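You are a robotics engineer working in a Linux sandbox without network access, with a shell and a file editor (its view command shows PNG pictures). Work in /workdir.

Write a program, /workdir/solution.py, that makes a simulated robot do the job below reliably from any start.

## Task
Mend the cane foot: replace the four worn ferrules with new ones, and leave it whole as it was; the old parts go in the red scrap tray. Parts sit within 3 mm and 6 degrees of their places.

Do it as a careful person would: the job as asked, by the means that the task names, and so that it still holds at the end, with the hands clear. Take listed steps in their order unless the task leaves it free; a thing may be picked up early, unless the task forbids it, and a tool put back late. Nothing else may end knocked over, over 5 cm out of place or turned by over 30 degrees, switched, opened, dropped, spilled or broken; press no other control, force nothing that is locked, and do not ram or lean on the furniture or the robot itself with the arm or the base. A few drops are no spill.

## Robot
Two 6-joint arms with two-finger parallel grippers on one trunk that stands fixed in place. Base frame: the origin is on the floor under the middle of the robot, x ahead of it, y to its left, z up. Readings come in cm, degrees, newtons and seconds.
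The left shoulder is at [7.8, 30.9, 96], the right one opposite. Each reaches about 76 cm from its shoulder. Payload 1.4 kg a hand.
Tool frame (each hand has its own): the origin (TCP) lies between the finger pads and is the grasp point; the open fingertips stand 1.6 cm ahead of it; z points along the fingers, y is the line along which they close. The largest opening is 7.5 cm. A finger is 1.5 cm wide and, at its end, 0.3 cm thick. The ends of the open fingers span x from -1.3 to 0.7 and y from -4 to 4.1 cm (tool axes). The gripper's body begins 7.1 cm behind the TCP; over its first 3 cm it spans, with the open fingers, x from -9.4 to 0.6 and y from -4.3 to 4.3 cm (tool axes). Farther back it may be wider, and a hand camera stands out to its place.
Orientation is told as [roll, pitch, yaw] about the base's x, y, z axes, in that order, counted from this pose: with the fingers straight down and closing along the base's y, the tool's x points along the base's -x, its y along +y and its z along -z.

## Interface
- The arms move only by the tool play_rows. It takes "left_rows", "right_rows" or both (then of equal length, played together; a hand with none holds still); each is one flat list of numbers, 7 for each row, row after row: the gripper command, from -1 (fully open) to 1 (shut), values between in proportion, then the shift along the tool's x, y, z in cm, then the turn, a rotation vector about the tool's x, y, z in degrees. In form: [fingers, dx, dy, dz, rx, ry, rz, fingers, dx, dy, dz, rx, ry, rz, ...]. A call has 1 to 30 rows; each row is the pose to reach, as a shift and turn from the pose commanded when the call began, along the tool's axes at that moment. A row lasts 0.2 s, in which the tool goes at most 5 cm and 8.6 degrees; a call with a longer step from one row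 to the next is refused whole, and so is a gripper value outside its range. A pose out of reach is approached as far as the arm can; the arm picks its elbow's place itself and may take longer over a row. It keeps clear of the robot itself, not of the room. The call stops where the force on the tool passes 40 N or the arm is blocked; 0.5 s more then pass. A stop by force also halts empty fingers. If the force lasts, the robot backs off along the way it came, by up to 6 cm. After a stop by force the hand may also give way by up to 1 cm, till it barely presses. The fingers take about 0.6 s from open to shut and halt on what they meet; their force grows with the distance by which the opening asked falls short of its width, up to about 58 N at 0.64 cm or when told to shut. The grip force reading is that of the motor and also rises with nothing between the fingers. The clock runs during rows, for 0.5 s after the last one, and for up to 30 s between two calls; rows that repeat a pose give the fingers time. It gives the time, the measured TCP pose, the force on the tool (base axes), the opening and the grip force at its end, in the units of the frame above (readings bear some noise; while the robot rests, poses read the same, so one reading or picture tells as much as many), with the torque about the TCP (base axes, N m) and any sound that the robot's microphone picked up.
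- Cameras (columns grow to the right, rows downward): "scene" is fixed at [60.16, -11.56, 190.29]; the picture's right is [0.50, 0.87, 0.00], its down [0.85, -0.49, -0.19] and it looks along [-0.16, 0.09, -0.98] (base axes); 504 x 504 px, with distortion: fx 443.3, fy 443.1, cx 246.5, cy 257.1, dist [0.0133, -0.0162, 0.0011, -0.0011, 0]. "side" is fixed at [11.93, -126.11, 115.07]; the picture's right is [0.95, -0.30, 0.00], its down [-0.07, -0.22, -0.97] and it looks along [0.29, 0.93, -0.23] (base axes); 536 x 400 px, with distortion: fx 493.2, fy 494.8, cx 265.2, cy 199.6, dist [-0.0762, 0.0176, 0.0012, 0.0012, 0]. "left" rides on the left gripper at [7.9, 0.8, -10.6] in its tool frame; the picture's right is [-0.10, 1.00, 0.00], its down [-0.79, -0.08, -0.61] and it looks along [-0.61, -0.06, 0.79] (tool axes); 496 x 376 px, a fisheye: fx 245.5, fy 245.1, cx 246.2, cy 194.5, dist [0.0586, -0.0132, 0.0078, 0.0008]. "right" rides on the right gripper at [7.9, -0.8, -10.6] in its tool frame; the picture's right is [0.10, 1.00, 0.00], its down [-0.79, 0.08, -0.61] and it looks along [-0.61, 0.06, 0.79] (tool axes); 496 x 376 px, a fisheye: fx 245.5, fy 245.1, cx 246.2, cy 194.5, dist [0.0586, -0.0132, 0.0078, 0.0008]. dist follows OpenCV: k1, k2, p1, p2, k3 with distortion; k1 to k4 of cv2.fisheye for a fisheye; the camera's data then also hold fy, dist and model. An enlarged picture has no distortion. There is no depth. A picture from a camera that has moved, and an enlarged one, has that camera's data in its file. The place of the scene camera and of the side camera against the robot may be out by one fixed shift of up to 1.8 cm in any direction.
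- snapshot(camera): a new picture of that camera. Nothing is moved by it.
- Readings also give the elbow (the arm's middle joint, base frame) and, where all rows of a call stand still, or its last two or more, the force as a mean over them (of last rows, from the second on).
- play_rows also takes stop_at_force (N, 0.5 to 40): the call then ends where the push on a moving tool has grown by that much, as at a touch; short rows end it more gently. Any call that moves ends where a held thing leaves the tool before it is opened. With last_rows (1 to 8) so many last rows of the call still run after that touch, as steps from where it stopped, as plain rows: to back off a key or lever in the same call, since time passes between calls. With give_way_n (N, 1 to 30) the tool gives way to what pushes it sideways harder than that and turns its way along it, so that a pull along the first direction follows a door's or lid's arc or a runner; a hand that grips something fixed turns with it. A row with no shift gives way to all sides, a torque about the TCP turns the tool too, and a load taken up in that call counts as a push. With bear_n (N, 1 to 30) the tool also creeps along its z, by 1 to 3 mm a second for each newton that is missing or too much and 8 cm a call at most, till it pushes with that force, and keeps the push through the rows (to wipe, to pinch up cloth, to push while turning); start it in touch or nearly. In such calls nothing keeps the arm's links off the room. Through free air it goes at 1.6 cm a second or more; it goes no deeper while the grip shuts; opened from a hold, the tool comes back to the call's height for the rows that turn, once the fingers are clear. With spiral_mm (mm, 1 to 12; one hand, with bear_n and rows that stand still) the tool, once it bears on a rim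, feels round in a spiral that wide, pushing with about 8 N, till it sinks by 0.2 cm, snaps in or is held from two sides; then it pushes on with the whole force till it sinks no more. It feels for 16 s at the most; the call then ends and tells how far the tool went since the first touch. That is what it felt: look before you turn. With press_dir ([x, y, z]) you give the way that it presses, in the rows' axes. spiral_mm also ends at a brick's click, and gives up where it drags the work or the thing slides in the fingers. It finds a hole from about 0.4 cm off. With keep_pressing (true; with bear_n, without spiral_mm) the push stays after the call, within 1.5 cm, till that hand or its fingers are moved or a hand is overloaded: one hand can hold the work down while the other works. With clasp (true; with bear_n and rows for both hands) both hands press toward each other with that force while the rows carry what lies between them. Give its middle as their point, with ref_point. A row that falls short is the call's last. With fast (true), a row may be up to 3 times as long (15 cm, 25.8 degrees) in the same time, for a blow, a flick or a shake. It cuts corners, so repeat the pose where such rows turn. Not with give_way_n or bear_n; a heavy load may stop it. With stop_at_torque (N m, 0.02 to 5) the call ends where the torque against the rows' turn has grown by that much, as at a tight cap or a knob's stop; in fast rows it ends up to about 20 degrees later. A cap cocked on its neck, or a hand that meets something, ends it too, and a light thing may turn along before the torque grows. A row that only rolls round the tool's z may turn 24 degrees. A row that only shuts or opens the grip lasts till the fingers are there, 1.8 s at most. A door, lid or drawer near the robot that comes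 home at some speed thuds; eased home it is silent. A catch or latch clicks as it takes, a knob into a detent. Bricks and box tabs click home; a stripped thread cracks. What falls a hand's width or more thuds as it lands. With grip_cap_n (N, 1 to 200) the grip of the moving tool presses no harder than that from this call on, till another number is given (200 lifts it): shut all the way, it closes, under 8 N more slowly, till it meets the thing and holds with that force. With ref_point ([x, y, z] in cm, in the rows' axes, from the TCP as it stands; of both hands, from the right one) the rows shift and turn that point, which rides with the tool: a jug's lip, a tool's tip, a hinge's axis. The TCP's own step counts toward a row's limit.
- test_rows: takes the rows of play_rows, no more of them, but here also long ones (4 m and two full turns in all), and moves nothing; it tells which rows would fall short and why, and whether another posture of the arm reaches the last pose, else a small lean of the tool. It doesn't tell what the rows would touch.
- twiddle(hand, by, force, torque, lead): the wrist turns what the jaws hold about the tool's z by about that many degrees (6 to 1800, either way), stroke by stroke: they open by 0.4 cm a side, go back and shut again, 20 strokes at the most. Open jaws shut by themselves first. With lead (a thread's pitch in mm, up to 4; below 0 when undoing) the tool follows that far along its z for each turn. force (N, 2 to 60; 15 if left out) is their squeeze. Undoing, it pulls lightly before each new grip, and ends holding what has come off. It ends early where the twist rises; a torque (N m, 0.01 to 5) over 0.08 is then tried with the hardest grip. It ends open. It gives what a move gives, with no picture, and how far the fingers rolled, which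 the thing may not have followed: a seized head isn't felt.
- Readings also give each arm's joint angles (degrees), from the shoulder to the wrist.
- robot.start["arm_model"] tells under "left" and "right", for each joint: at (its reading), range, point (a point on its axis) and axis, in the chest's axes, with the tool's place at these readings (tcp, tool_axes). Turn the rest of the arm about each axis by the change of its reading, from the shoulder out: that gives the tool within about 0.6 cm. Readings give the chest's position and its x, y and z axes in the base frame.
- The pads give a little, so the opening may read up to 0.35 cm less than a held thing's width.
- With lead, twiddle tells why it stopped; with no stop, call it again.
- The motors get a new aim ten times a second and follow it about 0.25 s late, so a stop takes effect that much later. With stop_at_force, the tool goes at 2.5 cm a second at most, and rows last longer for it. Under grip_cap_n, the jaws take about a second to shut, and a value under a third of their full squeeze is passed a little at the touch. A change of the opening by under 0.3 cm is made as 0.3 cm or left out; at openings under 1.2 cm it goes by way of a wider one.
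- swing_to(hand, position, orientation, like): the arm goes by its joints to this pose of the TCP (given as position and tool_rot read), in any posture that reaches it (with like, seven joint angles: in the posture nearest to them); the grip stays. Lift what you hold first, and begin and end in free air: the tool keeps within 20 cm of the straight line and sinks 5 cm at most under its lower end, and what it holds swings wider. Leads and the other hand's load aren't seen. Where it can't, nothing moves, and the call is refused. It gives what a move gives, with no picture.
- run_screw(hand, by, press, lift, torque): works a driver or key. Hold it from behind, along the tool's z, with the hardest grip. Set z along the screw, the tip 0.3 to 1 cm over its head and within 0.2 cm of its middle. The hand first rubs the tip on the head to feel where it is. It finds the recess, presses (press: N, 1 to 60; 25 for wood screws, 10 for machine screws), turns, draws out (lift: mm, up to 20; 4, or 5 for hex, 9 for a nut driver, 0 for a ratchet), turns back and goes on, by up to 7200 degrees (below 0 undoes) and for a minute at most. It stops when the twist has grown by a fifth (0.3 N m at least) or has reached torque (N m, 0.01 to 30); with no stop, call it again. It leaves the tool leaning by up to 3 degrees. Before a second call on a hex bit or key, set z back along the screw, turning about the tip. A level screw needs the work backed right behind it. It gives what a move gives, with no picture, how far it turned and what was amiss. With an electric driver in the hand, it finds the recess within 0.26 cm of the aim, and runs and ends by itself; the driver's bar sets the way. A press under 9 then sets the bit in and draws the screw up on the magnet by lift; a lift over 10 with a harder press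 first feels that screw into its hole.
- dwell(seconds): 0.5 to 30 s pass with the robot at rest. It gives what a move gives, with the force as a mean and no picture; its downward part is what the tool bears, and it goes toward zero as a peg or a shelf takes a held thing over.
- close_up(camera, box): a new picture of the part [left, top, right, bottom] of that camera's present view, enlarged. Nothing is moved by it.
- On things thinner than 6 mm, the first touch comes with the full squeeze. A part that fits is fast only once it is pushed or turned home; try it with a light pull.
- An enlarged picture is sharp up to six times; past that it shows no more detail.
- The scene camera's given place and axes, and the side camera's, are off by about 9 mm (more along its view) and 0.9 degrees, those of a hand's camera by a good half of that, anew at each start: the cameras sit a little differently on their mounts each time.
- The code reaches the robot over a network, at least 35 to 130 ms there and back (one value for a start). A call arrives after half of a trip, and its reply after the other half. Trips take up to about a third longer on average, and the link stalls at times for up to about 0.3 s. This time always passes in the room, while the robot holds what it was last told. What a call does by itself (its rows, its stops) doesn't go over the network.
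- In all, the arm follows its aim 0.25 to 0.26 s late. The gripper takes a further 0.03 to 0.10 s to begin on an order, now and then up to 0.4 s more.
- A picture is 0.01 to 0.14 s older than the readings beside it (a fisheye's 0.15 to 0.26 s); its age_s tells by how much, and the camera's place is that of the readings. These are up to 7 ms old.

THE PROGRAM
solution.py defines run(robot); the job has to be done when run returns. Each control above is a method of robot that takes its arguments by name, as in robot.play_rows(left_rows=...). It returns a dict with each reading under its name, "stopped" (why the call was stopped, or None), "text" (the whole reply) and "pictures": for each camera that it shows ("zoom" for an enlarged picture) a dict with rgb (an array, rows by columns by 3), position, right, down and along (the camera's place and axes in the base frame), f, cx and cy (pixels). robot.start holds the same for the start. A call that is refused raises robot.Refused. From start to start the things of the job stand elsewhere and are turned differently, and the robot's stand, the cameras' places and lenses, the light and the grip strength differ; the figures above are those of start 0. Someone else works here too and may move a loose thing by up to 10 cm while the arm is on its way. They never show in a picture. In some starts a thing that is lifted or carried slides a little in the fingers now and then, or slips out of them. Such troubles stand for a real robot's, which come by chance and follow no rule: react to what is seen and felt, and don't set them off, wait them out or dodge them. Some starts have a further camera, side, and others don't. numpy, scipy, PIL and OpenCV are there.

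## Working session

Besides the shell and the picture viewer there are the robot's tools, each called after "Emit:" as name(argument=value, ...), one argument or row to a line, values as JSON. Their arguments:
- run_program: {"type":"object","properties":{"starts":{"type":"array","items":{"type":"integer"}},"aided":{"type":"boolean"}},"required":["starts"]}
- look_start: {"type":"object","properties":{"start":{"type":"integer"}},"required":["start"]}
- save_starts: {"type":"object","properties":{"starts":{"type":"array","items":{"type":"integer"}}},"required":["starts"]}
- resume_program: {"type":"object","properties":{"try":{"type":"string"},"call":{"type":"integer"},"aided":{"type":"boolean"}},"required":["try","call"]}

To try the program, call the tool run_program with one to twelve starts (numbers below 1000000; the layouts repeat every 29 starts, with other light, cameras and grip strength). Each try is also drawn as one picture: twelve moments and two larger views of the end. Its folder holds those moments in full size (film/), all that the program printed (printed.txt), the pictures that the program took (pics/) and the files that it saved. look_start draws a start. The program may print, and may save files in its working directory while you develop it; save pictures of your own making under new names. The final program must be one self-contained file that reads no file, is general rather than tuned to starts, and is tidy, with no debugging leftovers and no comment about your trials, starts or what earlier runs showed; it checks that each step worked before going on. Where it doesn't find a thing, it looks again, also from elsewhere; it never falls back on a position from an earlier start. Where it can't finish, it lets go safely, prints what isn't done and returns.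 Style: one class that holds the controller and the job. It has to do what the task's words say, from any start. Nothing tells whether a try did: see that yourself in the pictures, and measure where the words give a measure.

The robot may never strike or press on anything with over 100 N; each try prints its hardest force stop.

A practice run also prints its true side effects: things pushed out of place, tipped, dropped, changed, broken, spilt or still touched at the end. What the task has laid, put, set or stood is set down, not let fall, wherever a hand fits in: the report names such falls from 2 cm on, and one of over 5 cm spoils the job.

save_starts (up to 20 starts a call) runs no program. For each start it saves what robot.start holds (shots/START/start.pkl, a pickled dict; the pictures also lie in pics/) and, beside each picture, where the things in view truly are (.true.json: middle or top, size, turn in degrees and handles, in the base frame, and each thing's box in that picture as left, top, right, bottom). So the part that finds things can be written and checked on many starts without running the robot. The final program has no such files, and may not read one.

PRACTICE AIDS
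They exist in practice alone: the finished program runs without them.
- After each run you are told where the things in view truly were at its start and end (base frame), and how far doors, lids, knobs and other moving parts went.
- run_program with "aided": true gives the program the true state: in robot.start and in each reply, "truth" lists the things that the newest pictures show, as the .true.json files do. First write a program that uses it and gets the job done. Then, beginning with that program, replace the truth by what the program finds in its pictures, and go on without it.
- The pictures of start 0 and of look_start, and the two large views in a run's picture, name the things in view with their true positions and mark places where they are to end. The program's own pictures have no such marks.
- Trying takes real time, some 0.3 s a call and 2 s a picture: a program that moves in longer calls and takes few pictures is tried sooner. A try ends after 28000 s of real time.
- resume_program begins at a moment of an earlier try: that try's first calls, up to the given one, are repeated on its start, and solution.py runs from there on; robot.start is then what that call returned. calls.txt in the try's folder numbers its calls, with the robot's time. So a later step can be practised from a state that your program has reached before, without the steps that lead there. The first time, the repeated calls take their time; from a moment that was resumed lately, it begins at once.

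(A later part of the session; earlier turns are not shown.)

View /workdir/runs/035_start62/film.png

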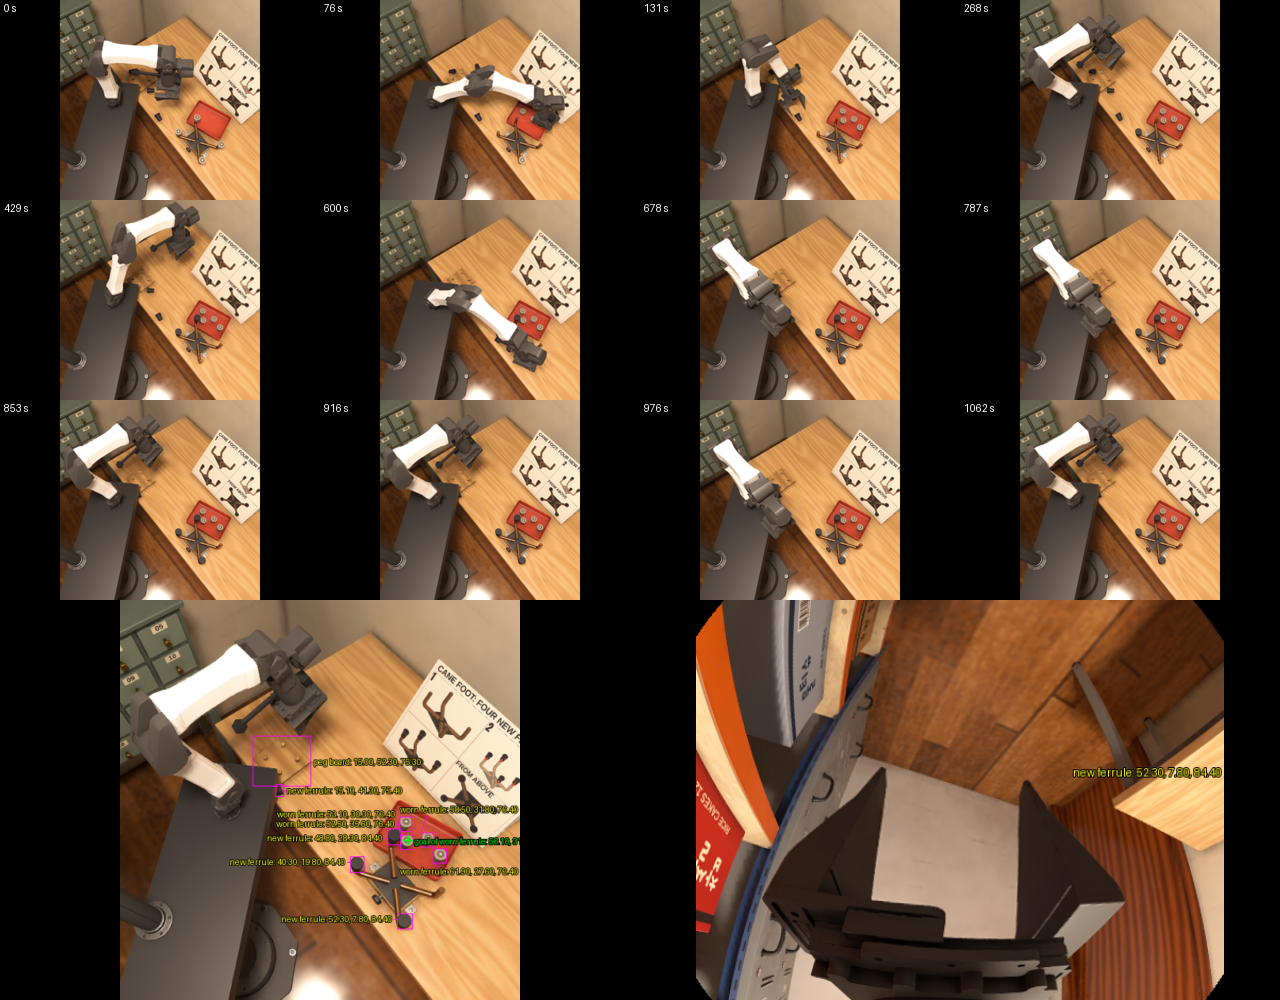

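```bash
cd /workdir && awk '/^scrap #20/,/^put_on #190/' runs/035_start131/trace.txt | grep -v "loose#.* 0\.[2345]" | grep -v "^      fit\|^      tray#" | cut -c1-330 | head -190
```

```text
scrap #20 t33
    21 t37 l at [62.39 -3.66 84.55] t 52 az -1 miss [-0.28 -0.21 -0.07] F [1.0, 0.2, 3.3] w 3.07
      tray moved False
    23 t39 l at [62.6  -3.43 78.19] t 53 az -1 miss [-0.07  0.02 -0.23] F [-0.6, 0.2, 2.0] w 3.07 touch
    25 t42 l at [62.37 -3.08 82.44] t 51 az -1 miss [-0.27  0.36 -1.77] F [-0.7, 0.8, -3.2] w 4.18
seize #25 t42 [52.02  0.71 84.2 ]
    26 t44 l at [51.85  0.86 89.9 ] t 30 az -30 miss [ 0.09 -0.   -0.41] F [9.5, -6.7, 0.5] w 7.48
    28 t47 l at [52.26  1.48 88.64] t 29 az -30 miss [0.22 0.07 0.44] F [1.1, 0.4, 3.3] w 4.76
    29 t49 l at [51.99  1.28 88.33] t 28 az -30 miss [-0.05 -0.13  0.13] F [-0.5, 0.1, 2.8] w 4.76
    30 t51 l at [52.01  1.4  85.27] t 28 az -30 miss [-0.03 -0.01  0.07] F [0.0, -0.3, 2.8] w 4.76 touch
pull_off #31 t52 [52.02  0.71 84.2 ] [0.3  0.   1.11]
      HEARD 32 None ['heard: pop']
    32 t56 l at [55.76 -1.03 94.23] t 44 az -31 miss [-0.32  0.26 -0.36] F [1.7, 0.3, 2.7] w 3.07 touch
    33 t57 l at [51.69  1.69 93.83] t 27 az -30 miss [-0.34  0.3  -0.4 ] F [-12.6, 6.6, -4.5] w 3.07 touch
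scrap #33 t57
lay_down #33 t57
    34 t65 l at [34.87 28.82 79.43] t 26 az -3 miss [-0.55  0.04 -0.6 ] F [-0.7, -0.1, 2.5] w 3.07
    35 t66 l at [34.56 28.8  76.82] t 26 az -3 miss [-0.86  0.02 -0.01] F [-3.3, 0.6, 10.6] w 3.07 touch
    37 t69 l at [35.29 28.8  82.79] t 28 az -3 miss [-0.12  0.    0.14] F [-0.6, -0.4, -2.9] w 4.18
seize #37 t69 [48.64 21.25 84.2 ]
    38 t72 l at [48.19 21.25 90.38] t 12 az -15 miss [-0.09 -0.09 -0.04] F [-9.4, 2.5, -2.1] w 7.48
    40 t74 l at [48.56 21.36 88.78] t 10 az -15 miss [0.41 0.02 0.35] F [1.5, 0.8, 2.5] w 4.78
    41 t77 l at [48.13 21.36 88.22] t 10 az -15 miss [-0.02  0.02 -0.21] F [1.1, 0.9, 1.9] w 4.78
    42 t78 l at [48.24 21.3  85.74] t 10 az -15 miss [ 0.09 -0.04  0.31] F [0.0, 0.4, 3.2] w 4.78 touch
pull_off #43 t80 [48.64 21.25 84.2 ] [-0.11  0.    1.27]
      HEARD 44 None ['heard: pop']
    44 t82 l at [49.79 20.96 90.39] t 17 az -15 miss [-0.46  0.12 -0.08] F [1.2, 0.6, 2.7] w 3.07 touch
    45 t83 l at [48.08 21.42 91.79] t 10 az -15 miss [-0.21  0.04  0.08] F [-10.6, 1.5, -2.2] w 3.07 touch
scrap #45 t83
    46 t88 l at [64.32 -0.23 83.69] t 52 az 12 miss [-0.07 -0.11  0.51] F [2.1, -0.4, 2.2] w 3.07
      tray moved False
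    48 t90 l at [64.67 -0.12 77.77] t 53 az 12 miss [ 0.28 -0.    0.79] F [-5.9, 3.4, 3.1] w 3.07 touch
    50 t93 l at [64.64 -0.01 83.25] t 53 az 13 miss [-0.07  0.16 -0.55] F [-0.2, 0.9, -3.4] w 4.15
survey #50 t93
    51 t99 l at [ 24.45  40.53 103.02] t 19 az 30 miss [-0.3  -0.28  0.45] F [2.3, -0.7, 2.9] w 4.15
      loose#54 0.89 at [26.75 25.96 75.18] d [ 0.09 -0.37 -0.12] axis [-0.35  0.93  0.13]
      loose#54 0.84 at [36.74 22.47 75.13] d [ 0.08 -0.2  -0.17] axis [0.04 0.99 0.11]
      loose#55 0.95 at [13.68 64.47 74.91] d [ 0.02 -0.19 -0.39] axis [-0.96 -0.26  0.1 ]
      loose#56 0.79 at [34.59 28.82 75.04] d [-0.07 -0.18 -0.26] axis [-0.05 -0.02  1.  ]
      loose#57 0.94 at [63.51 -4.19 75.22] d [ 0.17 -0.19 -0.09] axis [-0.03  0.    1.  ]
   loose [([29.8, 39.5, 75.3], 'new'), ([26.7, 25.9, 75.3], 'new'), ([36.7, 22.5, 75.3], 'new'), ([13.6, 64.3, 75.3], 'new'), ([34.4, 28.7, 75.9], 'worn'), ([63.2, -4.1, 75.8], 'worn'), ([65.3, -0.1, 76.5], 'worn')] tray [68.49 -1.29 73.8 ] board [ 73.67 -18.33  73.8 ]
seize #57 t99 [40.09 12.83 84.2 ]
    58 t107 l at [39.75 12.63 90.07] t 12 az -30 miss [-0.02 -0.38 -0.35] F [-5.6, 3.7, -1.3] w 7.45
    60 t110 l at [40.06 13.31 88.52] t 10 az -30 miss [0.26 0.23 0.05] F [1.6, 1.0, 3.0] w 4.76
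    61 t112 l at [39.81 13.29 88.34] t 10 az -30 miss [ 0.01  0.21 -0.13] F [-0.1, 1.5, 2.7] w 4.76
    62 t114 l at [39.96 13.11 85.63] t 10 az -30 miss [0.16 0.03 0.16] F [1.0, 0.0, 3.2] w 4.76 touch
pull_off #63 t115 [40.09 12.83 84.2 ] [-0.11  0.    1.27]
      HEARD 64 None ['heard: pop']
    64 t118 l at [41.34 12.23 89.39] t 16 az -30 miss [-0.39  0.21 -0.05] F [-0.4, 1.1, 1.8] w 3.07 touch
    65 t119 l at [39.83 13.27 91.68] t 10 az -30 miss [-0.11  0.19  0.08] F [-7.0, 2.8, -1.6] w 3.07 touch
scrap #65 t119
lay_down #65 t119
    66 t124 l at [37.2  16.42 79.96] t 33 az -33 miss [-0.17  0.25 -0.14] F [0.4, -1.0, 2.5] w 3.07
    67 t125 l at [37.19 16.1  76.81] t 33 az -34 miss [-0.18 -0.07 -0.09] F [0.3, 1.2, 3.2] w 3.07 touch
    69 t128 l at [37.45 16.02 82.77] t 34 az -33 miss [ 0.04 -0.04 -0.08] F [0.5, 0.9, -3.2] w 4.18
survey #69 t128
    70 t131 l at [ 27.01  35.58 102.72] t 18 az 15 miss [ 0.1  -0.01  0.15] F [-0.3, -1.5, -3.0] w 4.18
      loose#74 0.89 at [26.76 25.97 75.14] d [ 0.1  -0.37 -0.16] axis [-0.35  0.93  0.13]
      loose#74 0.83 at [36.71 22.46 75.22] d [ 0.05 -0.54 -0.08] axis [0.03 0.99 0.12]
      loose#74 0.81 at [34.6  28.82 75.01] d [-0.07 -0.18 -0.29] axis [-0.05 -0.02  1.  ]
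      loose#75 0.84 at [38.66 15.28 75.  ] d [-0.01 -0.39 -0.3 ] axis [-0.03 -0.01  1.  ]
      loose#76 0.94 at [63.5  -4.19 75.23] d [ 0.17 -0.19 -0.07] axis [-0.03  0.01  1.  ]
   loose [([13.6, 64.3, 75.3], 'new'), ([29.9, 39.6, 75.3], 'new'), ([26.7, 25.9, 75.3], 'new'), ([36.7, 22.5, 75.3], 'new'), ([34.4, 28.7, 75.9], 'worn'), ([38.4, 15.2, 75.8], 'worn'), ([63.2, -4.1, 75.8], 'worn'), ([65.5, -0.1, 76.5], 'worn')] tray [68.61 -1.29 73.8 ] board [ 73.67 -18.33  73.8 ]
fetch #76 t131 [38.39 15.23 75.84]
plan_pick #76 t131 [38.39 15.23 75.84]
   -> right hold [0.6  0.   1.37] [-0.77 -0.   -0.64] cpu 2.0
    77 t144 r at [37.3  15.15 81.26] t 52 az -11 miss [-0.39 -0.19 -0.91] F [-2.1, -9.0, 0.6] w 7.51
    79 t148 r at [37.96 15.07 79.83] t 52 az -11 miss [ 0.12 -0.66 -1.06] F [-0.9, -0.3, 2.3] w 4.81
    80 t150 r at [37.72 15.23 80.01] t 52 az -11 miss [-0.12 -0.5  -0.88] F [-1.9, -2.8, 2.9] w 4.81
    81 t153 r at [37.78 15.55 80.41] t 52 az -11 miss [-0.06 -0.18 -0.48] F [-0.9, -1.7, 1.6] w 4.81
    82 t155 r at [37.71 15.47 80.4 ] t 52 az -12 miss [-0.13 -0.26 -0.49] F [-2.9, -8.1, 2.0] w 4.81
    83 t157 r at [37.92 15.84 78.04] t 52 az -11 miss [0.08 0.11 0.15] F [-1.0, -0.1, 2.1] w 4.81 touch
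    85 t161 r at [37.81 15.12 80.95] t 52 az -11 miss [-0.09 -0.49 -1.62] F [-0.5, -0.3, -3.5] w 2.96
scrap #85 t161
    86 t167 r at [67.06 -8.06 84.51] t 49 az 1 miss [ 0.18 -0.08  0.92] F [-13.0, -5.7, 0.1] w 2.96
      tray moved False
    88 t169 r at [67.68 -7.75 78.89] t 51 az 1 miss [0.8  0.23 1.5 ] F [-0.3, 0.1, 3.3] w 2.96 touch
    90 t172 r at [67.87 -7.65 84.54] t 51 az 2 miss [ 0.09  0.06 -0.39] F [-0.8, -0.1, -3.2] w 4.18
survey #90 t172
    91 t174 l at [ 24.72  40.91 102.8 ] t 18 az 31 miss [-0.03  0.1   0.23] F [0.8, -1.2, 2.7] w 4.18
    92 t178 r at [ 25.09 -40.84 104.01] t 21 az -31 miss [0.34 0.   1.43] F [3.9, 0.1, 3.3] w 4.18
      loose#95 0.88 at [26.75 25.96 75.18] d [ 0.08 -0.37 -0.12] axis [-0.35  0.93  0.13]
      loose#95 0.83 at [36.72 22.46 75.18] d [ 0.06 -0.54 -0.12] axis [0.03 0.99 0.11]
      loose#97 0.80 at [34.59 28.82 75.04] d [-0.08 -0.51 -0.26] axis [-0.05 -0.02  1.  ]
      loose#98 0.95 at [68.27 -8.27 75.24] d [-0.06 -0.6  -0.06] axis [-0.02  0.    1.  ]
   loose [([29.8, 39.6, 75.3], 'new'), ([26.7, 25.9, 75.3], 'new'), ([36.7, 22.5, 75.3], 'new'), ([13.7, 64.3, 75.3], 'new'), ([34.4, 28.7, 75.9], 'worn'), ([67.9, -8.2, 75.8], 'worn'), ([63.2, -4.0, 75.8], 'worn'), ([65.4, -0.0, 76.5], 'worn')] tray [68.6  -1.18 73.8 ] board [ 73.67 -18.33  73.8 ]
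fetch #98 t178 [34.36 28.67 75.86]
plan_pick #98 t178 [34.36 28.67 75.86]
   -> right hold [0.6  0.   1.37] [-0.77 -0.   -0.64] cpu 2.3
    99 t192 r at [33.67 27.5  81.24] t 50 az 73 miss [-0.42 -0.51 -0.95] F [-0.9, -1.0, 2.7] w 7.48
plan_pick #100 t192 [37.72 26.14 76.2 ]
   -> right hold [-0.8   0.    1.56] [ 0.57 -0.   -0.82] cpu 6.1
    101 t201 r at [37.08 24.16 81.63] t 45 az 58 miss [ 0.25 -0.56 -0.09] F [-5.9, -10.1, 0.3] w 7.48
      loose#102 0.90 at [37.07 23.13 76.04] d [-0.66 -3.01 -0.15] axis [-0.02  0.99  0.16]
plan_pick #102 t201 [37.07 23.13 76.04]
   -> right hold [0.66 0.   0.1 ] [-0.82 -0.    0.57] cpu 5.9
    103 t210 r at [37.04 23.34 81.24] t 43 az 90 miss [ 0.04 -0.19 -0.33] F [-7.0, -9.6, 0.6] w 7.48
    105 t213 r at [36.99 23.84 79.73] t 45 az 90 miss [0.22 0.01 0.18] F [-0.4, -0.7, 2.4] w 4.76
    106 t215 r at [36.9  23.89 76.65] t 45 az 90 miss [0.13 0.06 0.1 ] F [2.0, 0.1, 1.6] w 4.76 touch
    108 t219 r at [36.72 23.47 80.16] t 44 az 90 miss [-0.23 -0.37 -1.37] F [0.9, 2.4, -4.2] w 2.96
scrap #108 t219
    109 t226 r at [69.6  -3.47 84.84] t 54 az 28 miss [0.43 0.01 1.08] F [1.3, 0.4, 3.2] w 2.96
      tray moved False
    111 t228 r at [69.55 -3.34 78.35] t 54 az 28 miss [0.38 0.14 0.79] F [-0.6, 0.5, 3.6] w 2.96 touch
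    113 t232 r at [69.63 -3.13 84.37] t 54 az 28 miss [0.11 0.17 0.06] F [-1.3, -0.4, -4.0] w 4.15
survey #113 t232
    114 t234 l at [ 27.23  35.58 102.3 ] t 18 az 15 miss [ 0.32 -0.01 -0.27] F [-1.1, 0.7, 2.7] w 4.18
    115 t238 r at [ 25.   -40.93 103.31] t 20 az -31 miss [ 0.25 -0.09  0.73] F [3.0, -0.8, 3.1] w 4.15
      loose#120 0.89 at [26.74 25.95 75.21] d [ 0.08 -0.38 -0.09] axis [-0.35  0.93  0.13]
      loose#121 0.79 at [42.91 25.25 75.21] d [-0.09 -0.09 -0.09] axis [ 0.7  -0.7   0.14]
   loose [([69.0, -4.0, 75.3], 'new'), ([13.6, 64.4, 75.3], 'new'), ([29.9, 39.6, 75.3], 'new'), ([26.7, 25.9, 75.3], 'new'), ([42.9, 25.2, 75.3], 'worn'), ([67.7, -8.3, 75.8], 'worn'), ([62.9, -4.1, 75.8], 'worn'), ([65.2, -0.2, 76.5], 'worn')] tray [68.37 -1.32 73.8 ] board [ 73.67 -18.33  73.8 ]
fetch #121 t238 [42.88 25.24 75.27]
plan_pick #121 t238 [42.88 25.24 75.27]
   -> left hold [0.71 0.   0.18] [-0.87 -0.    0.5 ] cpu 3.4
    122 t249 l at [43.09 25.01 81.  ] t 38 az -45 miss [-0.11  0.09  0.15] F [0.1, 0.9, 3.0] w 7.48
      loose#123 0.82 at [42.84 24.8  74.96] d [-0.04 -0.44 -0.32] axis [ 0.7  -0.7   0.14]
    124 t251 l at [43.21 24.43 78.58] t 38 az -45 miss [ 0.05 -0.05  0.05] F [-0.1, 1.3, 2.6] w 4.78
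    125 t253 l at [42.94 24.46 75.42] t 38 az -45 miss [-0.22 -0.02 -0.11] F [-0.2, 1.1, 2.1] w 4.78 touch
    127 t257 l at [43.03 24.34 80.4 ] t 38 az -45 miss [-0.07 -0.05 -0.06] F [-0.1, 0.1, -3.0] w 3.02
scrap #127 t257
lay_down #127 t257
    128 t265 l at [41.05 23.89 78.62] t 38 az 39 miss [-0.3  -0.07 -0.22] F [0.8, 1.1, 2.0] w 3.02
    129 t266 l at [41.31 23.91 75.74] t 38 az 40 miss [-0.04 -0.05  0.1 ] F [0.1, -0.3, 3.2] w 3.02 touch
    131 t270 l at [41.28 24.   81.75] t 38 az 40 miss [-0.06  0.06  0.05] F [-0.3, 0.5, -4.1] w 4.23
survey #131 t270
    132 t272 l at [ 24.64  40.62 102.75] t 18 az 30 miss [-0.11 -0.19  0.18] F [2.0, -1.6, -3.6] w 4.23
      loose#136 0.88 at [26.75 25.96 75.18] d [ 0.09 -0.37 -0.12] axis [-0.35  0.93  0.13]
      loose#137 0.95 at [13.67 64.44 74.98] d [ 0.01  0.1  -0.32] axis [-0.96 -0.25  0.09]
   loose [([69.0, -4.0, 75.3], 'new'), ([29.8, 39.6, 75.3], 'new'), ([26.7, 25.9, 75.3], 'new'), ([13.6, 64.3, 75.3], 'new'), ([40.7, 22.7, 75.3], 'worn'), ([67.8, -8.3, 75.8], 'worn'), ([63.0, -4.1, 75.8], 'worn'), ([65.3, -0.2, 76.5], 'worn')] tray [68.48 -1.32 73.8 ] board [ 73.67 -18.33  73.8 ]
fetch #138 t272 [40.69 22.71 75.33]
plan_pick #138 t272 [40.69 22.71 75.33]
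   -> right hold [0.66 0.   0.1 ] [-0.82 -0.    0.57] cpu 5.6
    139 t289 r at [40.53 22.6  79.92] t 44 az 37 miss [-0.48 -0.35 -0.94] F [-1.7, -1.5, 2.4] w 7.45
      loose#140 0.76 at [40.95 23.42 76.08] d [0.26 0.71 0.75] axis [0.78 0.6  0.15]
    141 t292 r at [41.49 23.04 79.16] t 43 az 37 miss [ 0.22 -0.63 -0.45] F [-0.8, 0.0, 1.8] w 4.76
    142 t295 r at [41.   23.23 78.76] t 43 az 37 miss [-0.27 -0.44 -0.85] F [-3.6, -4.9, 3.1] w 4.76
    143 t298 r at [41.03 23.36 78.85] t 43 az 38 miss [-0.24 -0.31 -0.76] F [-5.6, -8.9, 2.8] w 4.76
    144 t300 r at [41.17 23.64 79.41] t 44 az 38 miss [-0.1  -0.03 -0.2 ] F [-6.4, -9.9, 1.0] w 4.76
    145 t302 r at [41.56 23.89 77.35] t 44 az 38 miss [0.29 0.22 0.74] F [-1.1, 0.1, 2.1] w 4.76 touch
    147 t306 r at [41.61 23.56 81.48] t 44 az 37 miss [ 0.03 -0.31 -0.79] F [0.6, 0.6, -3.1] w 2.99
scrap #147 t306
lay_down #147 t306
    148 t310 r at [34.1  22.16 78.33] t 42 az 60 miss [ 0.23  0.13 -0.46] F [4.4, 9.1, -3.1] w 2.99
    149 t312 r at [34.47 22.92 77.11] t 45 az 60 miss [0.6  0.89 1.52] F [-0.2, -0.3, 5.6] w 2.99 touch
    151 t315 r at [34.43 22.6  82.46] t 44 az 60 miss [0.2  0.09 0.21] F [0.8, -0.9, -3.7] w 4.21
survey #151 t315
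    152 t317 l at [ 27.24  35.55 102.63] t 18 az 14 miss [ 0.33 -0.04  0.06] F [-2.9, 0.9, -3.3] w 4.23
    153 t322 r at [ 25.13 -40.82 104.41] t 21 az -30 miss [0.38 0.02 1.83] F [4.3, 0.8, 2.1] w 4.21
      loose#158 0.90 at [26.78 25.93 75.13] d [ 0.11 -0.4  -0.17] axis [-0.34  0.94  0.09]
      loose#158 0.81 at [34.02 20.87 74.99] d [ 0.02 -0.46 -0.31] axis [0.53 0.83 0.18]
   loose [([69.0, -4.0, 75.3], 'new'), ([29.9, 39.6, 75.3], 'new'), ([13.6, 64.3, 75.3], 'new'), ([26.7, 25.9, 75.3], 'new'), ([33.9, 20.8, 75.3], 'worn'), ([67.7, -8.4, 75.8], 'worn'), ([62.9, -4.2, 75.8], 'worn'), ([65.2, -0.2, 76.5], 'worn')] tray [68.36 -1.35 73.8 ] board [ 73.67 -18.33  73.8 ]
fetch #158 t322 [33.93 20.83 75.33]
plan_pick #158 t322 [33.93 20.83 75.33]
   -> right hold [0.75 0.   0.26] [-0.91 -0.    0.42] cpu 7.8
    159 t341 r at [33.86 21.03 80.53] t 35 az 58 miss [-0.32 -0.2  -0.45] F [-1.1, -0.8, 2.5] w 7.51
      loose#160 0.68 at [34.14 21.56 76.04] d [0.22 0.72 0.71] axis [0.49 0.86 0.15]
    161 t344 r at [34.8  21.57 79.52] t 33 az 60 miss [ 0.42 -0.41 -0.15] F [-3.8, -5.0, 3.0] w 4.81
    162 t347 r at [34.53 21.82 79.19] t 33 az 60 miss [ 0.15 -0.16 -0.48] F [-1.2, -0.5, 1.4] w 4.81
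    163 t350 r at [34.39 21.99 79.75] t 33 az 60 miss [0.01 0.01 0.08] F [0.0, 0.6, 2.2] w 4.81
    164 t352 r at [34.44 22.19 77.2 ] t 34 az 60 miss [0.06 0.21 0.53] F [-0.3, 1.2, 3.0] w 4.81 touch
    166 t356 r at [34.5  21.96 81.7 ] t 34 az 60 miss [ 0.02 -0.2  -0.32] F [0.6, 1.1, -3.9] w 2.99
scrap #166 t356
lay_down #166 t356
    167 t360 r at [34.44 22.28 79.05] t 33 az 60 miss [-0.14 -0.15  0.16] F [-6.1, -8.7, 0.8] w 2.99
    168 t361 r at [34.65 22.71 76.73] t 34 az 60 miss [0.07 0.28 1.04] F [-5.0, -6.4, 5.9] w 2.99 touch
    170 t365 r at [34.75 22.73 82.84] t 34 az 60 miss [ 0.13 -0.05 -0.07] F [-0.7, -1.2, -2.5] w 4.18
survey #170 t365
    171 t367 l at [ 24.72  41.17 102.8 ] t 19 az 31 miss [-0.03  0.36  0.23] F [3.5, -0.1, 3.1] w 4.23
    172 t372 r at [ 25.16 -40.92 104.29] t 20 az -30 miss [ 0.41 -0.08  1.71] F [3.5, 0.1, 3.2] w 4.18
      loose#176 0.89 at [26.76 25.97 75.13] d [ 0.1  -0.37 -0.17] axis [-0.35  0.93  0.13]
      loose#178 0.81 at [34.03 20.94 74.95] d [ 0.03 -0.39 -0.35] axis [0.54 0.83 0.17]
   loose [([69.0, -4.0, 75.3], 'new'), ([29.8, 39.6, 75.3], 'new'), ([26.7, 25.9, 75.3], 'new'), ([13.7, 64.3, 75.3], 'new'), ([33.9, 20.9, 75.3], 'worn'), ([67.8, -8.3, 75.8], 'worn'), ([63.0, -4.2, 75.8], 'worn'), ([65.3, -0.2, 76.5], 'worn')] tray [68.46 -1.32 73.8 ] board [ 73.67 -18.33  73.8 ]
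fetch #178 t372 [69.01 -4.04 75.28] [40.09 12.83 84.2 ]
plan_pick #178 t372 [69.01 -4.04 75.28] [40.09 12.83 84.2 ]
Trouble: no way to pick up a ferrule
recover #178 t372
survey #178 t372
    179 t378 l at [ 26.99  35.55 102.68] t 18 az 14 miss [ 0.08 -0.04  0.11] F [3.7, 2.5, 3.6] w 4.23
      loose#184 0.89 at [26.76 25.96 75.15] d [ 0.09 -0.37 -0.15] axis [-0.35  0.93  0.13]
      loose#184 0.80 at [33.99 20.94 75.05] d [-0.01 -0.4  -0.25] axis [0.54 0.83 0.17]
   loose [([69.0, -4.0, 75.3], 'new'), ([29.9, 39.6, 75.3], 'new'), ([13.6, 64.3, 75.3], 'new'), ([26.7, 25.9, 75.3], 'new'), ([33.9, 20.9, 75.3], 'worn'), ([67.7, -8.4, 75.8], 'worn'), ([62.9, -4.3, 75.8], 'worn'), ([65.2, -0.3, 76.5], 'worn')] tray [68.37 -1.42 73.8 ] board [ 73.67 -18.33  73.8 ]
fetch #184 t378 [26.74 25.95 75.25] [40.09 12.83 84.2 ]
plan_pick #184 t378 [26.74 25.95 75.25] [40.09 12.83 84.2 ]
   -> left hold [0.6  0.   1.37] [-0.77 -0.   -0.64] cpu 6.4
    185 t394 l at [26.1  27.08 80.92] t -32 az 110 miss [-0.2  -0.04 -0.16] F [1.0, -0.7, 2.7] w 7.51
    187 t396 l at [26.58 26.91 79.04] t -34 az 113 miss [-0.16 -0.03 -0.08] F [-0.6, 2.8, 2.8] w 4.81
    188 t398 l at [26.82 27.07 76.12] t -34 az 113 miss [0.08 0.13 0.  ] F [-1.4, -2.2, 4.3] w 4.81 touch
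    190 t402 l at [26.79 26.87 81.06] t -34 az 113 miss [-0.11 -0.14 -0.05] F [0.4, 0.0, -4.1] w 2.96
put_on #190 t402 [40.09 12.83 84.2 ]
```

```bash
cd /workdir && cat dev/lg.py | head -60; python dev/lg.py 3 420 035_start62 74 193 99 251 326 138
```

```text
import sys,pickle,glob
sys.path.insert(0,'/workdir/src');sys.path.insert(0,'/workdir/dev')
from e_job import *
import e_job
from vis import draw,sheet,label
def load(run):
    L=pickle.load(open(f'/workdir/runs/{run}/log.pkl','rb'))
    V={};files=sorted((f for f in glob.glob(f'/workdir/runs/{run}/pics/*.png') if '/000_' not in f),key=lambda f:int(f.split('/')[-1].split('_')[0]))
    for e in L:
        if e[0]=='view':
            d=dict(e[2]);d['rgb']=cv2.imread(files[len(V)])[...,::-1].copy();d['hidden']=cv2.imdecode(d['hidden'],0).astype(np.float32);d['slopes']={}
            V[e[1]]=Record(**d,joints=e[3],truth=e[4])
    F=[Record(n=e[1],kind=e[2],args=e[3],**e[4]) for e in L if e[0]=='fit']
    P=[e for e in L if e[0]=='play']
    return V,F,P
def outline_of(f): return FERRULE_OUTLINE if f.kind=='ferrule' else ROD_OUTLINE
def show(V,F,ns,size=320,gamma=.7,plain=False):
    ims=[]
    for n in ns:
        v=V[n];fs=[f for f in F if f.n==n]
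        im=draw(v,[] if plain else [(outline_of(f),f.pos,f.rot,(0,255,0) if f.kind=='ferrule' else (0,255,255)) for f in fs],size/v.rgb.shape[1],gamma)
        ims.append(label(im,f'{n} '+' '.join(f'{f.score:.2f}' for f in fs)))
    return ims
if __name__=='__main__':
    ims=[];size=int(sys.argv[2])
    for a in sys.argv[3:]:
        if '_' in a: V,F,P=load(a)
        else: ims+=show(V,F,[abs(int(a))],size,plain=a[0]=='-')
    sheet(ims,int(sys.argv[1]))
```

View /workdir/dev/m1.png

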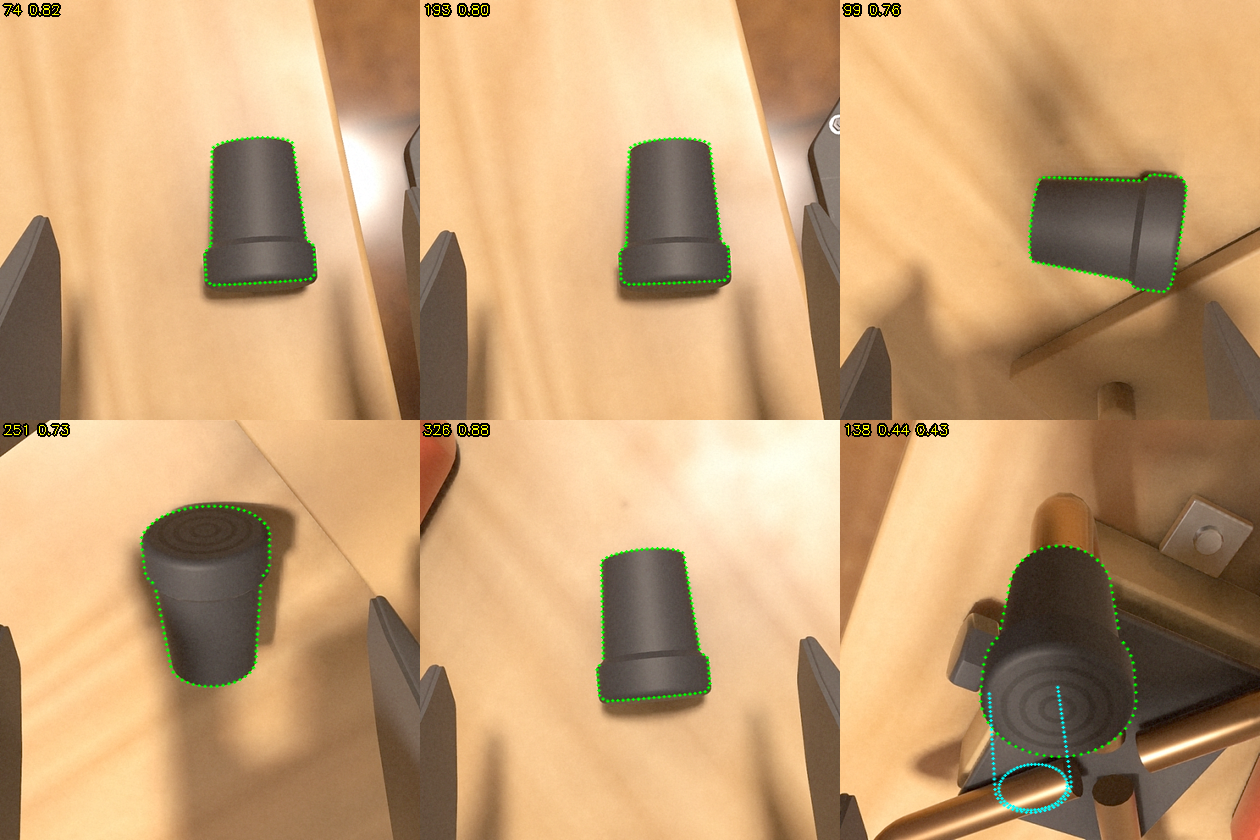

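```bash
cd /workdir && awk '/^fetch #98/,/^scrap #108/' runs/035_start131/trace.txt | cut -c1-200; awk '/^survey #62/,/^put_on #231/' runs/035_start91/trace.txt | grep -v "loose#.* 0\.[234]" | grep -v "^      fit\|^      tray#" | cut -c1-420 | head -90
```

```text
fetch #98 t178 [34.36 28.67 75.86]
plan_pick #98 t178 [34.36 28.67 75.86]
   -> right hold [0.6  0.   1.37] [-0.77 -0.   -0.64] cpu 2.3
    99 t192 r at [33.67 27.5  81.24] t 50 az 73 miss [-0.42 -0.51 -0.95] F [-0.9, -1.0, 2.7] w 7.48
      loose#100 0.64 at [37.72 26.14 76.2 ] d [ 3.36 -2.53  0.33] axis [-0.53 -0.83  0.16]
plan_pick #100 t192 [37.72 26.14 76.2 ]
   -> right hold [-0.8   0.    1.56] [ 0.57 -0.   -0.82] cpu 6.1
    101 t201 r at [37.08 24.16 81.63] t 45 az 58 miss [ 0.25 -0.56 -0.09] F [-5.9, -10.1, 0.3] w 7.48
      loose#102 0.90 at [37.07 23.13 76.04] d [-0.66 -3.01 -0.15] axis [-0.02  0.99  0.16]
plan_pick #102 t201 [37.07 23.13 76.04]
   -> right hold [0.66 0.   0.1 ] [-0.82 -0.    0.57] cpu 5.9
    103 t210 r at [37.04 23.34 81.24] t 43 az 90 miss [ 0.04 -0.19 -0.33] F [-7.0, -9.6, 0.6] w 7.48
      loose#104 0.92 at [36.85 23.44 76.01] d [-0.22  0.31 -0.03] axis [-0.03  0.98  0.18]
    105 t213 r at [36.99 23.84 79.73] t 45 az 90 miss [0.22 0.01 0.18] F [-0.4, -0.7, 2.4] w 4.76
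    106 t215 r at [36.9  23.89 76.65] t 45 az 90 miss [0.13 0.06 0.1 ] F [2.0, 0.1, 1.6] w 4.76 touch
    108 t219 r at [36.72 23.47 80.16] t 44 az 90 miss [-0.23 -0.37 -1.37] F [0.9, 2.4, -4.2] w 2.96
scrap #108 t219
survey #62 t102
    63 t106 l at [ 22.42  16.2  103.12] t 19 az -40 miss [-0.19  0.12  0.54] F [2.3, -1.1, 2.8] w 4.18
      loose#65 0.95 at [ 9.95 58.01 75.27] d [-0.05  0.01 -0.09] axis [ 0.82 -0.2   0.54]
      loose#67 0.93 at [22.84 46.5  74.9 ] d [ 0.17  0.17 -0.45] axis [-0.97 -0.19  0.17]
      loose#68 0.95 at [54.16 36.28 75.29] d [ 0.16 -0.39 -0.07] axis [-0.01 -0.    1.  ]
      loose#68 0.94 at [59.67 32.21 75.32] d [ 0.01 -0.45 -0.03] axis [-0.01 -0.01  1.  ]
      loose#70 0.69 at [17.1  44.12 75.17] d [-0.23 -1.21 -0.18] axis [-0.1  -0.99  0.12]
      loose#72 0.74 at [ 6.47 52.94 75.27] d [-1.2  -0.06 -0.09] axis [-0.71  0.57 -0.41]
      loose#74 0.93 at [22.89 46.55 74.66] d [-2.11 -0.12 -0.7 ] axis [-0.97 -0.18  0.18]
      loose#75 0.96 at [63.3  27.13 74.75] d [-2.04 -0.21 -0.61] axis [ 0. -0.  1.]
      loose#78 0.53 at [56.4  -4.75 75.38] d [-0.27 -0.08  0.03] axis [-0.81  0.56  0.15]
      loose#79 0.67 at [ 6.36 53.18 75.15] d [ 1.36 -1.49 -0.21] axis [ 0.62 -0.77  0.14]
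      loose#80 0.94 at [ 9.95 58.   75.3 ] d [-2.38 -0.33 -0.06] axis [ 0.91  0.1  -0.4 ]
    81 t122 l at [ 21.2   45.46 101.85] t 17 az 45 miss [-0.13  0.13 -0.73] F [0.0, -3.3, -0.1] w 4.18
   loose [([9.9, 57.8, 75.9], 'new'), ([24.6, 63.0, 75.3], 'new'), ([22.8, 46.4, 75.4], 'new'), ([53.9, 36.2, 75.9], 'worn'), ([59.4, 32.2, 75.9], 'worn'), ([56.1, 27.5, 75.9], 'worn'), ([62.7, 27.0, 75.9], 'worn'), ([6.4, 52.7, 76.1], 'worn'), ([29.5, 30.4, 75.3], 'new')] tray [56.47 32.02 73.86] board [16.33 53.   73.86]
fetch #83 t122 [ 6.44 52.7  76.07]
plan_pick #83 t122 [ 6.44 52.7  76.07]
   -> left hold [0.71 0.   0.18] [-0.87 -0.    0.5 ] cpu 4.7
    84 t132 l at [ 6.06 53.59 81.37] t 6 az 141 miss [0.15 0.46 0.05] F [0.7, 0.4, 2.8] w 7.49
      loose#85 0.50 at [ 8.64 55.71 76.95] d [2.2  3.01 0.88] axis [ 0.94  0.17 -0.3 ]
plan_pick #85 t132 [ 8.64 55.71 76.95]
   -> left hold [-0.59  0.    0.77] [-0.98 -0.    0.17] cpu 6.4
    86 t144 l at [ 8.15 55.66 82.91] t -7 az 10 miss [-0.01  0.04  0.12] F [-1.0, 1.3, 2.4] w 7.49
plan_pick #87 t144 [ 8.64 56.76 76.32]
   -> left hold [-1.    0.    1.37] [ 0.77 -0.   -0.64] cpu 6.5
    88 t158 l at [ 9.95 56.13 82.27] t 11 az 165 miss [ 0.11 -0.31 -0.21] F [0.4, -1.4, 1.8] w 7.49
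    90 t160 l at [ 9.49 56.06 80.44] t 11 az 167 miss [0.08 0.18 0.19] F [-1.3, 0.1, 3.1] w 4.79
    91 t162 l at [ 9.3  55.92 77.22] t 11 az 167 miss [-0.11  0.04 -0.03] F [0.8, 0.2, 3.5] w 4.79 touch
    93 t166 l at [ 9.27 56.08 82.32] t 11 az 167 miss [-0.03  0.16  0.15] F [1.8, -0.8, -4.9] w 2.95
scrap #93 t166
    96 t182 l at [49.89 32.48 83.85] t 34 az -91 miss [0.06 0.14 0.34] F [0.8, 0.6, 2.2] w 2.95
      tray moved False
    98 t183 l at [49.86 32.41 77.41] t 34 az -91 miss [0.03 0.07 0.1 ] F [1.0, 1.2, 2.4] w 2.95 touch
    100 t186 l at [49.64 32.28 82.67] t 35 az -91 miss [-0.13 -0.07 -0.58] F [-1.3, 0.1, -4.2] w 4.25
survey #100 t186
    101 t190 l at [ 22.65  16.04 102.91] t 19 az -41 miss [ 0.04 -0.04  0.33] F [4.2, -1.8, 3.8] w 4.25
      loose#104 0.91 at [50.8  32.08 75.01] d [ 0.13 -0.25 -0.35] axis [0.05 0.99 0.15]
      loose#105 0.93 at [22.86 46.53 74.81] d [ 0.19  0.19 -0.55] axis [-0.97 -0.19  0.17]
      loose#106 0.95 at [54.13 36.27 75.34] d [ 0.13 -0.4  -0.02] axis [-0.01 -0.01  1.  ]
      loose#106 0.94 at [59.69 32.22 75.29] d [ 0.02 -0.45 -0.07] axis [-0.01 -0.01  1.  ]
      loose#108 0.65 at [17.11 44.11 75.18] d [-0.56 -0.89 -0.17] axis [-0.1  -0.99  0.13]
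      loose#112 0.94 at [22.89 46.56 74.64] d [-2.11 -0.11 -0.72] axis [-0.97 -0.18  0.18]
      loose#113 0.96 at [63.29 27.12 74.75] d [-2.04 -0.21 -0.61] axis [ 0. -0.  1.]
      loose#115 0.52 at [56.41 -4.76 75.37] d [-0.26 -0.09  0.01] axis [-0.81  0.56  0.15]
    118 t205 l at [ 21.01  45.29 101.69] t 16 az 47 miss [-0.32 -0.04 -0.89] F [-0.1, -3.1, -1.9] w 4.25
   loose [([24.6, 63.0, 75.3], 'new'), ([50.7, 32.0, 75.3], 'new'), ([22.8, 46.4, 75.4], 'new'), ([53.9, 36.2, 75.9], 'worn'), ([59.4, 32.2, 75.9], 'worn'), ([56.1, 27.5, 75.9], 'worn'), ([62.7, 27.0, 75.9], 'worn'), ([6.9, 52.3, 76.0], 'worn'), ([29.5, 30.4, 75.3], 'new')] tray [56.48 32.08 73.86] board [15.67 53.67 73.86]
fetch #120 t205 [ 6.92 52.31 76.04]
plan_pick #120 t205 [ 6.92 52.31 76.04]
   -> left hold [0.6  0.   1.37] [-0.77 -0.   -0.64] cpu 4.8
    121 t216 l at [ 6.36 52.87 82.77] t -1 az 160 miss [0.04 0.35 0.37] F [0.9, 0.9, 3.4] w 7.49
Trouble: a ferrule is not where it was seen
recover #123 t216
    125 t219 l at [ 6.43 53.1  87.07] t -1 az 160 miss [0.04 0.21 0.28] F [0.6, 0.6, -3.8] w 7.49 touch
survey #125 t219
    126 t226 l at [ 22.48  15.95 102.94] t 19 az -40 miss [-0.13 -0.13  0.36] F [0.6, 1.1, -3.8] w 7.49
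      loose#129 0.91 at [50.79 32.09 75.04] d [ 0.12 -0.58 -0.32] axis [0.05 0.99 0.15]
      loose#130 0.93 at [22.85 46.52 74.83] d [ 0.19  0.19 -0.52] axis [-0.96 -0.19  0.18]
      loose#131 0.95 at [54.13 36.27 75.35] d [ 0.13 -0.06 -0.01] axis [-0.01 -0.01  1.  ]
      loose#131 0.95 at [59.68 32.21 75.31] d [ 0.01 -0.45 -0.05] axis [-0.01 -0.    1.  ]
      loose#133 0.66 at [17.11 44.2  75.16] d [-0.56 -0.8  -0.2 ] axis [-0.11  0.99  0.12]
      loose#137 0.97 at [63.3  27.12 74.74] d [-2.03 -0.21 -0.61] axis [ 0. -0.  1.]
      loose#138 0.93 at [22.88 46.55 74.69] d [-2.12 -0.12 -0.67] axis [-0.97 -0.18  0.18]
      loose#141 0.53 at [56.4  -4.75 75.37] d [-0.27 -0.09  0.01] axis [-0.81  0.57  0.15]
    143 t242 l at [ 20.82  45.63 102.36] t 17 az 45 miss [-0.51  0.3  -0.22] F [1.2, -1.9, 1.2] w 7.49
   loose [([24.6, 63.0, 75.3], 'new'), ([50.7, 32.1, 75.3], 'new'), ([22.8, 46.4, 75.4], 'new'), ([53.9, 36.2, 75.9], 'worn'), ([59.4, 32.2, 75.9], 'worn'), ([56.1, 27.5, 75.9], 'worn'), ([62.7, 27.0, 75.9], 'worn'), ([6.9, 52.4, 76.0], 'worn'), ([29.5, 30.4, 75.3], 'new')] tray [56.45 32.08 73.86] board [15.67 53.67 73.86]
fetch #145 t242 [ 6.85 52.44 76.04]
plan_pick #145 t242 [ 6.85 52.44 76.04]
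   -> left hold [0.6  0.   1.37] [-0.77 -0.   -0.64] cpu 5.4
    146 t254 l at [ 6.29 52.91 82.54] t -1 az 161 miss [0.04 0.26 0.14] F [1.5, -0.8, 2.6] w 7.49
      loose#148 0.00 at [ 6.85 52.44 76.04] d [0. 0. 0.] axis [0.99 0.   0.14]
Trouble: a ferrule is not where it was seen
recover #148 t254
    150 t257 l at [ 6.45 52.99 86.46] t -1 az 160 miss [ 0.07  0.04 -0.06] F [-0.2, 1.6, -2.7] w 7.49 touch
survey #150 t257
    151 t264 l at [ 22.49  15.83 102.63] t 18 az -39 miss [-0.12 -0.25  0.05] F [0.3, 1.1, -3.7] w 7.49
      loose#154 0.91 at [50.81 32.08 75.  ] d [ 0.14 -0.59 -0.35] axis [0.05 0.99 0.15]
      loose#156 0.95 at [54.14 36.27 75.32] d [ 0.14 -0.39 -0.04] axis [-0.02 -0.01  1.  ]
      loose#156 0.94 at [59.69 32.22 75.29] d [ 0.02 -0.45 -0.07] axis [-0.01 -0.01  1.  ]
      loose#159 0.58 at [17.02 44.8  75.17] d [-0.65 -0.87 -0.19] axis [ 0.   -0.01 -1.  ]
      loose#162 0.94 at [22.89 46.56 74.62] d [-2.11 -0.1  -0.74] axis [-0.96 -0.19  0.19]
      loose#163 0.96 at [63.3  27.12 74.74] d [-2.04 -0.21 -0.61] axis [ 0. -0.  1.]
      loose#166 0.53 at [56.4  -4.75 75.37] d [-0.27 -0.08  0.01] axis [-0.81  0.57  0.15]
    168 t281 l at [ 21.11  45.28 102.64] t 18 az 45 miss [-0.22 -0.05  0.06] F [-1.3, -3.3, -4.5] w 7.49
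   loose [([24.6, 63.0, 75.3], 'new'), ([50.7, 32.0, 75.3], 'new'), ([22.8, 46.4, 75.4], 'new'), ([53.9, 36.2, 75.9], 'worn'), ([59.4, 32.2, 75.9], 'worn'), ([56.1, 27.5, 75.9], 'worn'), ([62.7, 27.0, 75.9], 'worn'), ([7.4, 52.1, 76.0], 'worn'), ([29.5, 30.4, 75.3], 'new')] tray [56.56 31.98 73.86] board [15.67 53.67 73.86]
fetch #170 t281 [ 7.38 52.1  76.03]
plan_pick #170 t281 [ 7.38 52.1  76.03]
   -> left hold [0.6  0.   1.37] [-0.77 -0.   -0.64] cpu 5.3
    171 t292 l at [ 6.92 52.26 82.38] t -3 az 159 miss [ 0.16 -0.07  0.  ] F [0.8, -0.5, 3.2] w 7.49
      loose#173 0.17 at [ 5.49 60.68 76.72] d [-1.89  8.58  0.7 ] axis [ 0.  0. -1.]
Trouble: a ferrule is not where it was seen
```

```bash
cd /workdir && python dev/lg.py 3 420 035_start131 100 -100 102 035_start91 72 85 87; for r in 035_start61:140:158 035_start65:130:148; do IFS=: read n a b <<<$r; awk "/^press_home #$a/,/^lay_down #$b/" runs/$n/trace.txt | cut -c1-200; done
```

```text
press_home #140 t291 [ 43.21 -14.48  84.3 ]
seize #140 t291 [ 43.21 -14.48  84.3 ]
    141 t293 r at [ 42.84 -14.64  90.52] t 12 az 23 miss [-0.03 -0.02 -0.  ] F [-8.2, -2.3, -1.6] w 7.49
      fit#142 ferrule 0.91 at [ 42.73 -14.25  86.24] d [-0.24 -0.19  1.86] axis [0.1  0.05 0.99]
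    143 t296 r at [ 42.72 -14.31  90.62] t 6 az 22 miss [0.2  0.02 0.13] F [-0.5, 1.4, 2.3] w 4.79
    144 t297 r at [ 42.57 -14.3   87.58] t 6 az 23 miss [0.05 0.03 0.09] F [-0.6, 0.4, 2.6] w 4.79 touch
    146 t300 r at [ 42.57 -14.3   87.41] t 5 az 23 miss [0.6  0.24 1.83] F [-0.9, 0.3, 10.6] w 3.08 touch
    147 t302 r at [ 42.56 -14.36  87.48] t 5 az 23 miss [0.2  0.03 0.81] F [-4.8, -1.8, -1.7] w 3.08 touch
    148 t305 r at [ 42.52 -14.29  87.4 ] t 5 az 23 miss [0.16 0.1  0.73] F [-3.3, -0.6, -1.7] w 3.08 touch
    149 t307 r at [ 42.19 -14.44  86.24] t 4 az 23 miss [2.11 0.9  5.45] F [-2.2, -0.8, 32.4] w 3.08 touch
      STOP 152 stopped in row 6 (right hand): the arm was blocked; the commanded pose is now the measured one []
    152 t310 r at [ 42.45 -14.37  87.02] t 5 az 22 miss [3.77 1.56 8.88] F [-2.9, -0.4, -1.6] w 3.08 touch
    154 t313 r at [ 43.07 -14.11  89.63] t 7 az 22 miss [-0.16 -0.04 -0.3 ] F [-0.6, -0.3, -2.5] w 3.08 touch
pull_off #154 t313 [ 43.21 -14.48  84.3 ] [-0.11  0.    1.27]
    155 t315 r at [ 43.97 -13.77  93.56] t 13 az 23 miss [-0.13 -0.09 -0.24] F [-2.9, -0.7, 1.0] w 3.08 touch
    156 t316 r at [ 43.03 -14.14  95.56] t 7 az 23 miss [-0.04 -0.03 -0.07] F [-9.6, -4.2, -4.0] w 3.08 touch
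Trouble: a new ferrule doesn't hold on its leg
recover #156 t316
lay_down #158 t319 [ 43.21 -14.48  84.3 ]
press_home #130 t265 [ 43.18 -14.37  84.33]
seize #130 t265 [ 43.18 -14.37  84.33]
    131 t267 r at [ 42.77 -14.36  90.58] t 12 az 23 miss [-0.07  0.15  0.04] F [-8.2, -1.8, -2.2] w 7.5
      fit#132 ferrule 0.92 at [ 42.66 -14.03  86.42] d [-0.23 -0.22  1.89] axis [ 0.09 -0.01  1.  ]
    133 t270 r at [ 42.51 -14.18  90.61] t 8 az 22 miss [ 0.08  0.01 -0.06] F [0.7, 0.6, 3.0] w 4.79
    134 t271 r at [ 42.48 -14.22  87.59] t 8 az 22 miss [ 0.05 -0.03 -0.08] F [-0.2, 0.8, 2.9] w 4.79 touch
    136 t274 r at [ 42.49 -14.27  87.32] t 8 az 23 miss [0.73 0.36 1.77] F [-1.1, 1.4, 9.3] w 3.08 touch
    137 t276 r at [ 42.47 -14.23  87.44] t 8 az 23 miss [0.25 0.2  0.86] F [-4.1, -0.6, -3.1] w 3.08 touch
    138 t278 r at [ 42.5  -14.23  87.31] t 7 az 23 miss [0.28 0.2  0.73] F [-0.9, 0.7, -2.0] w 3.08 touch
    139 t281 r at [ 42.13 -14.36  86.08] t 6 az 23 miss [2.7  1.58 5.3 ] F [-1.1, 0.6, 32.4] w 3.08 touch
      STOP 142 stopped in row 6 (right hand): the arm was blocked; the commanded pose is now the measured one []
    142 t284 r at [ 42.39 -14.23  86.85] t 7 az 23 miss [4.61 2.56 8.59] F [-2.3, -0.4, 0.7] w 3.08 touch
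    144 t287 r at [ 43.25 -13.95  89.67] t 11 az 23 miss [-0.11 -0.04 -0.25] F [0.6, 0.4, -3.5] w 3.08 touch
pull_off #144 t287 [ 43.18 -14.37  84.33] [-0.11  0.    1.27]
    145 t290 r at [ 44.47 -13.28  93.91] t 17 az 23 miss [-0.27 -0.2  -0.15] F [-0.7, 0.2, 2.1] w 3.08 touch
    146 t291 r at [ 43.23 -14.09  95.73] t 11 az 23 miss [-0.02 -0.14  0.06] F [-8.5, -3.0, -3.5] w 3.08 touch
Trouble: a new ferrule doesn't hold on its leg
recover #146 t291
lay_down #148 t294 [ 43.18 -14.37  84.33]
```

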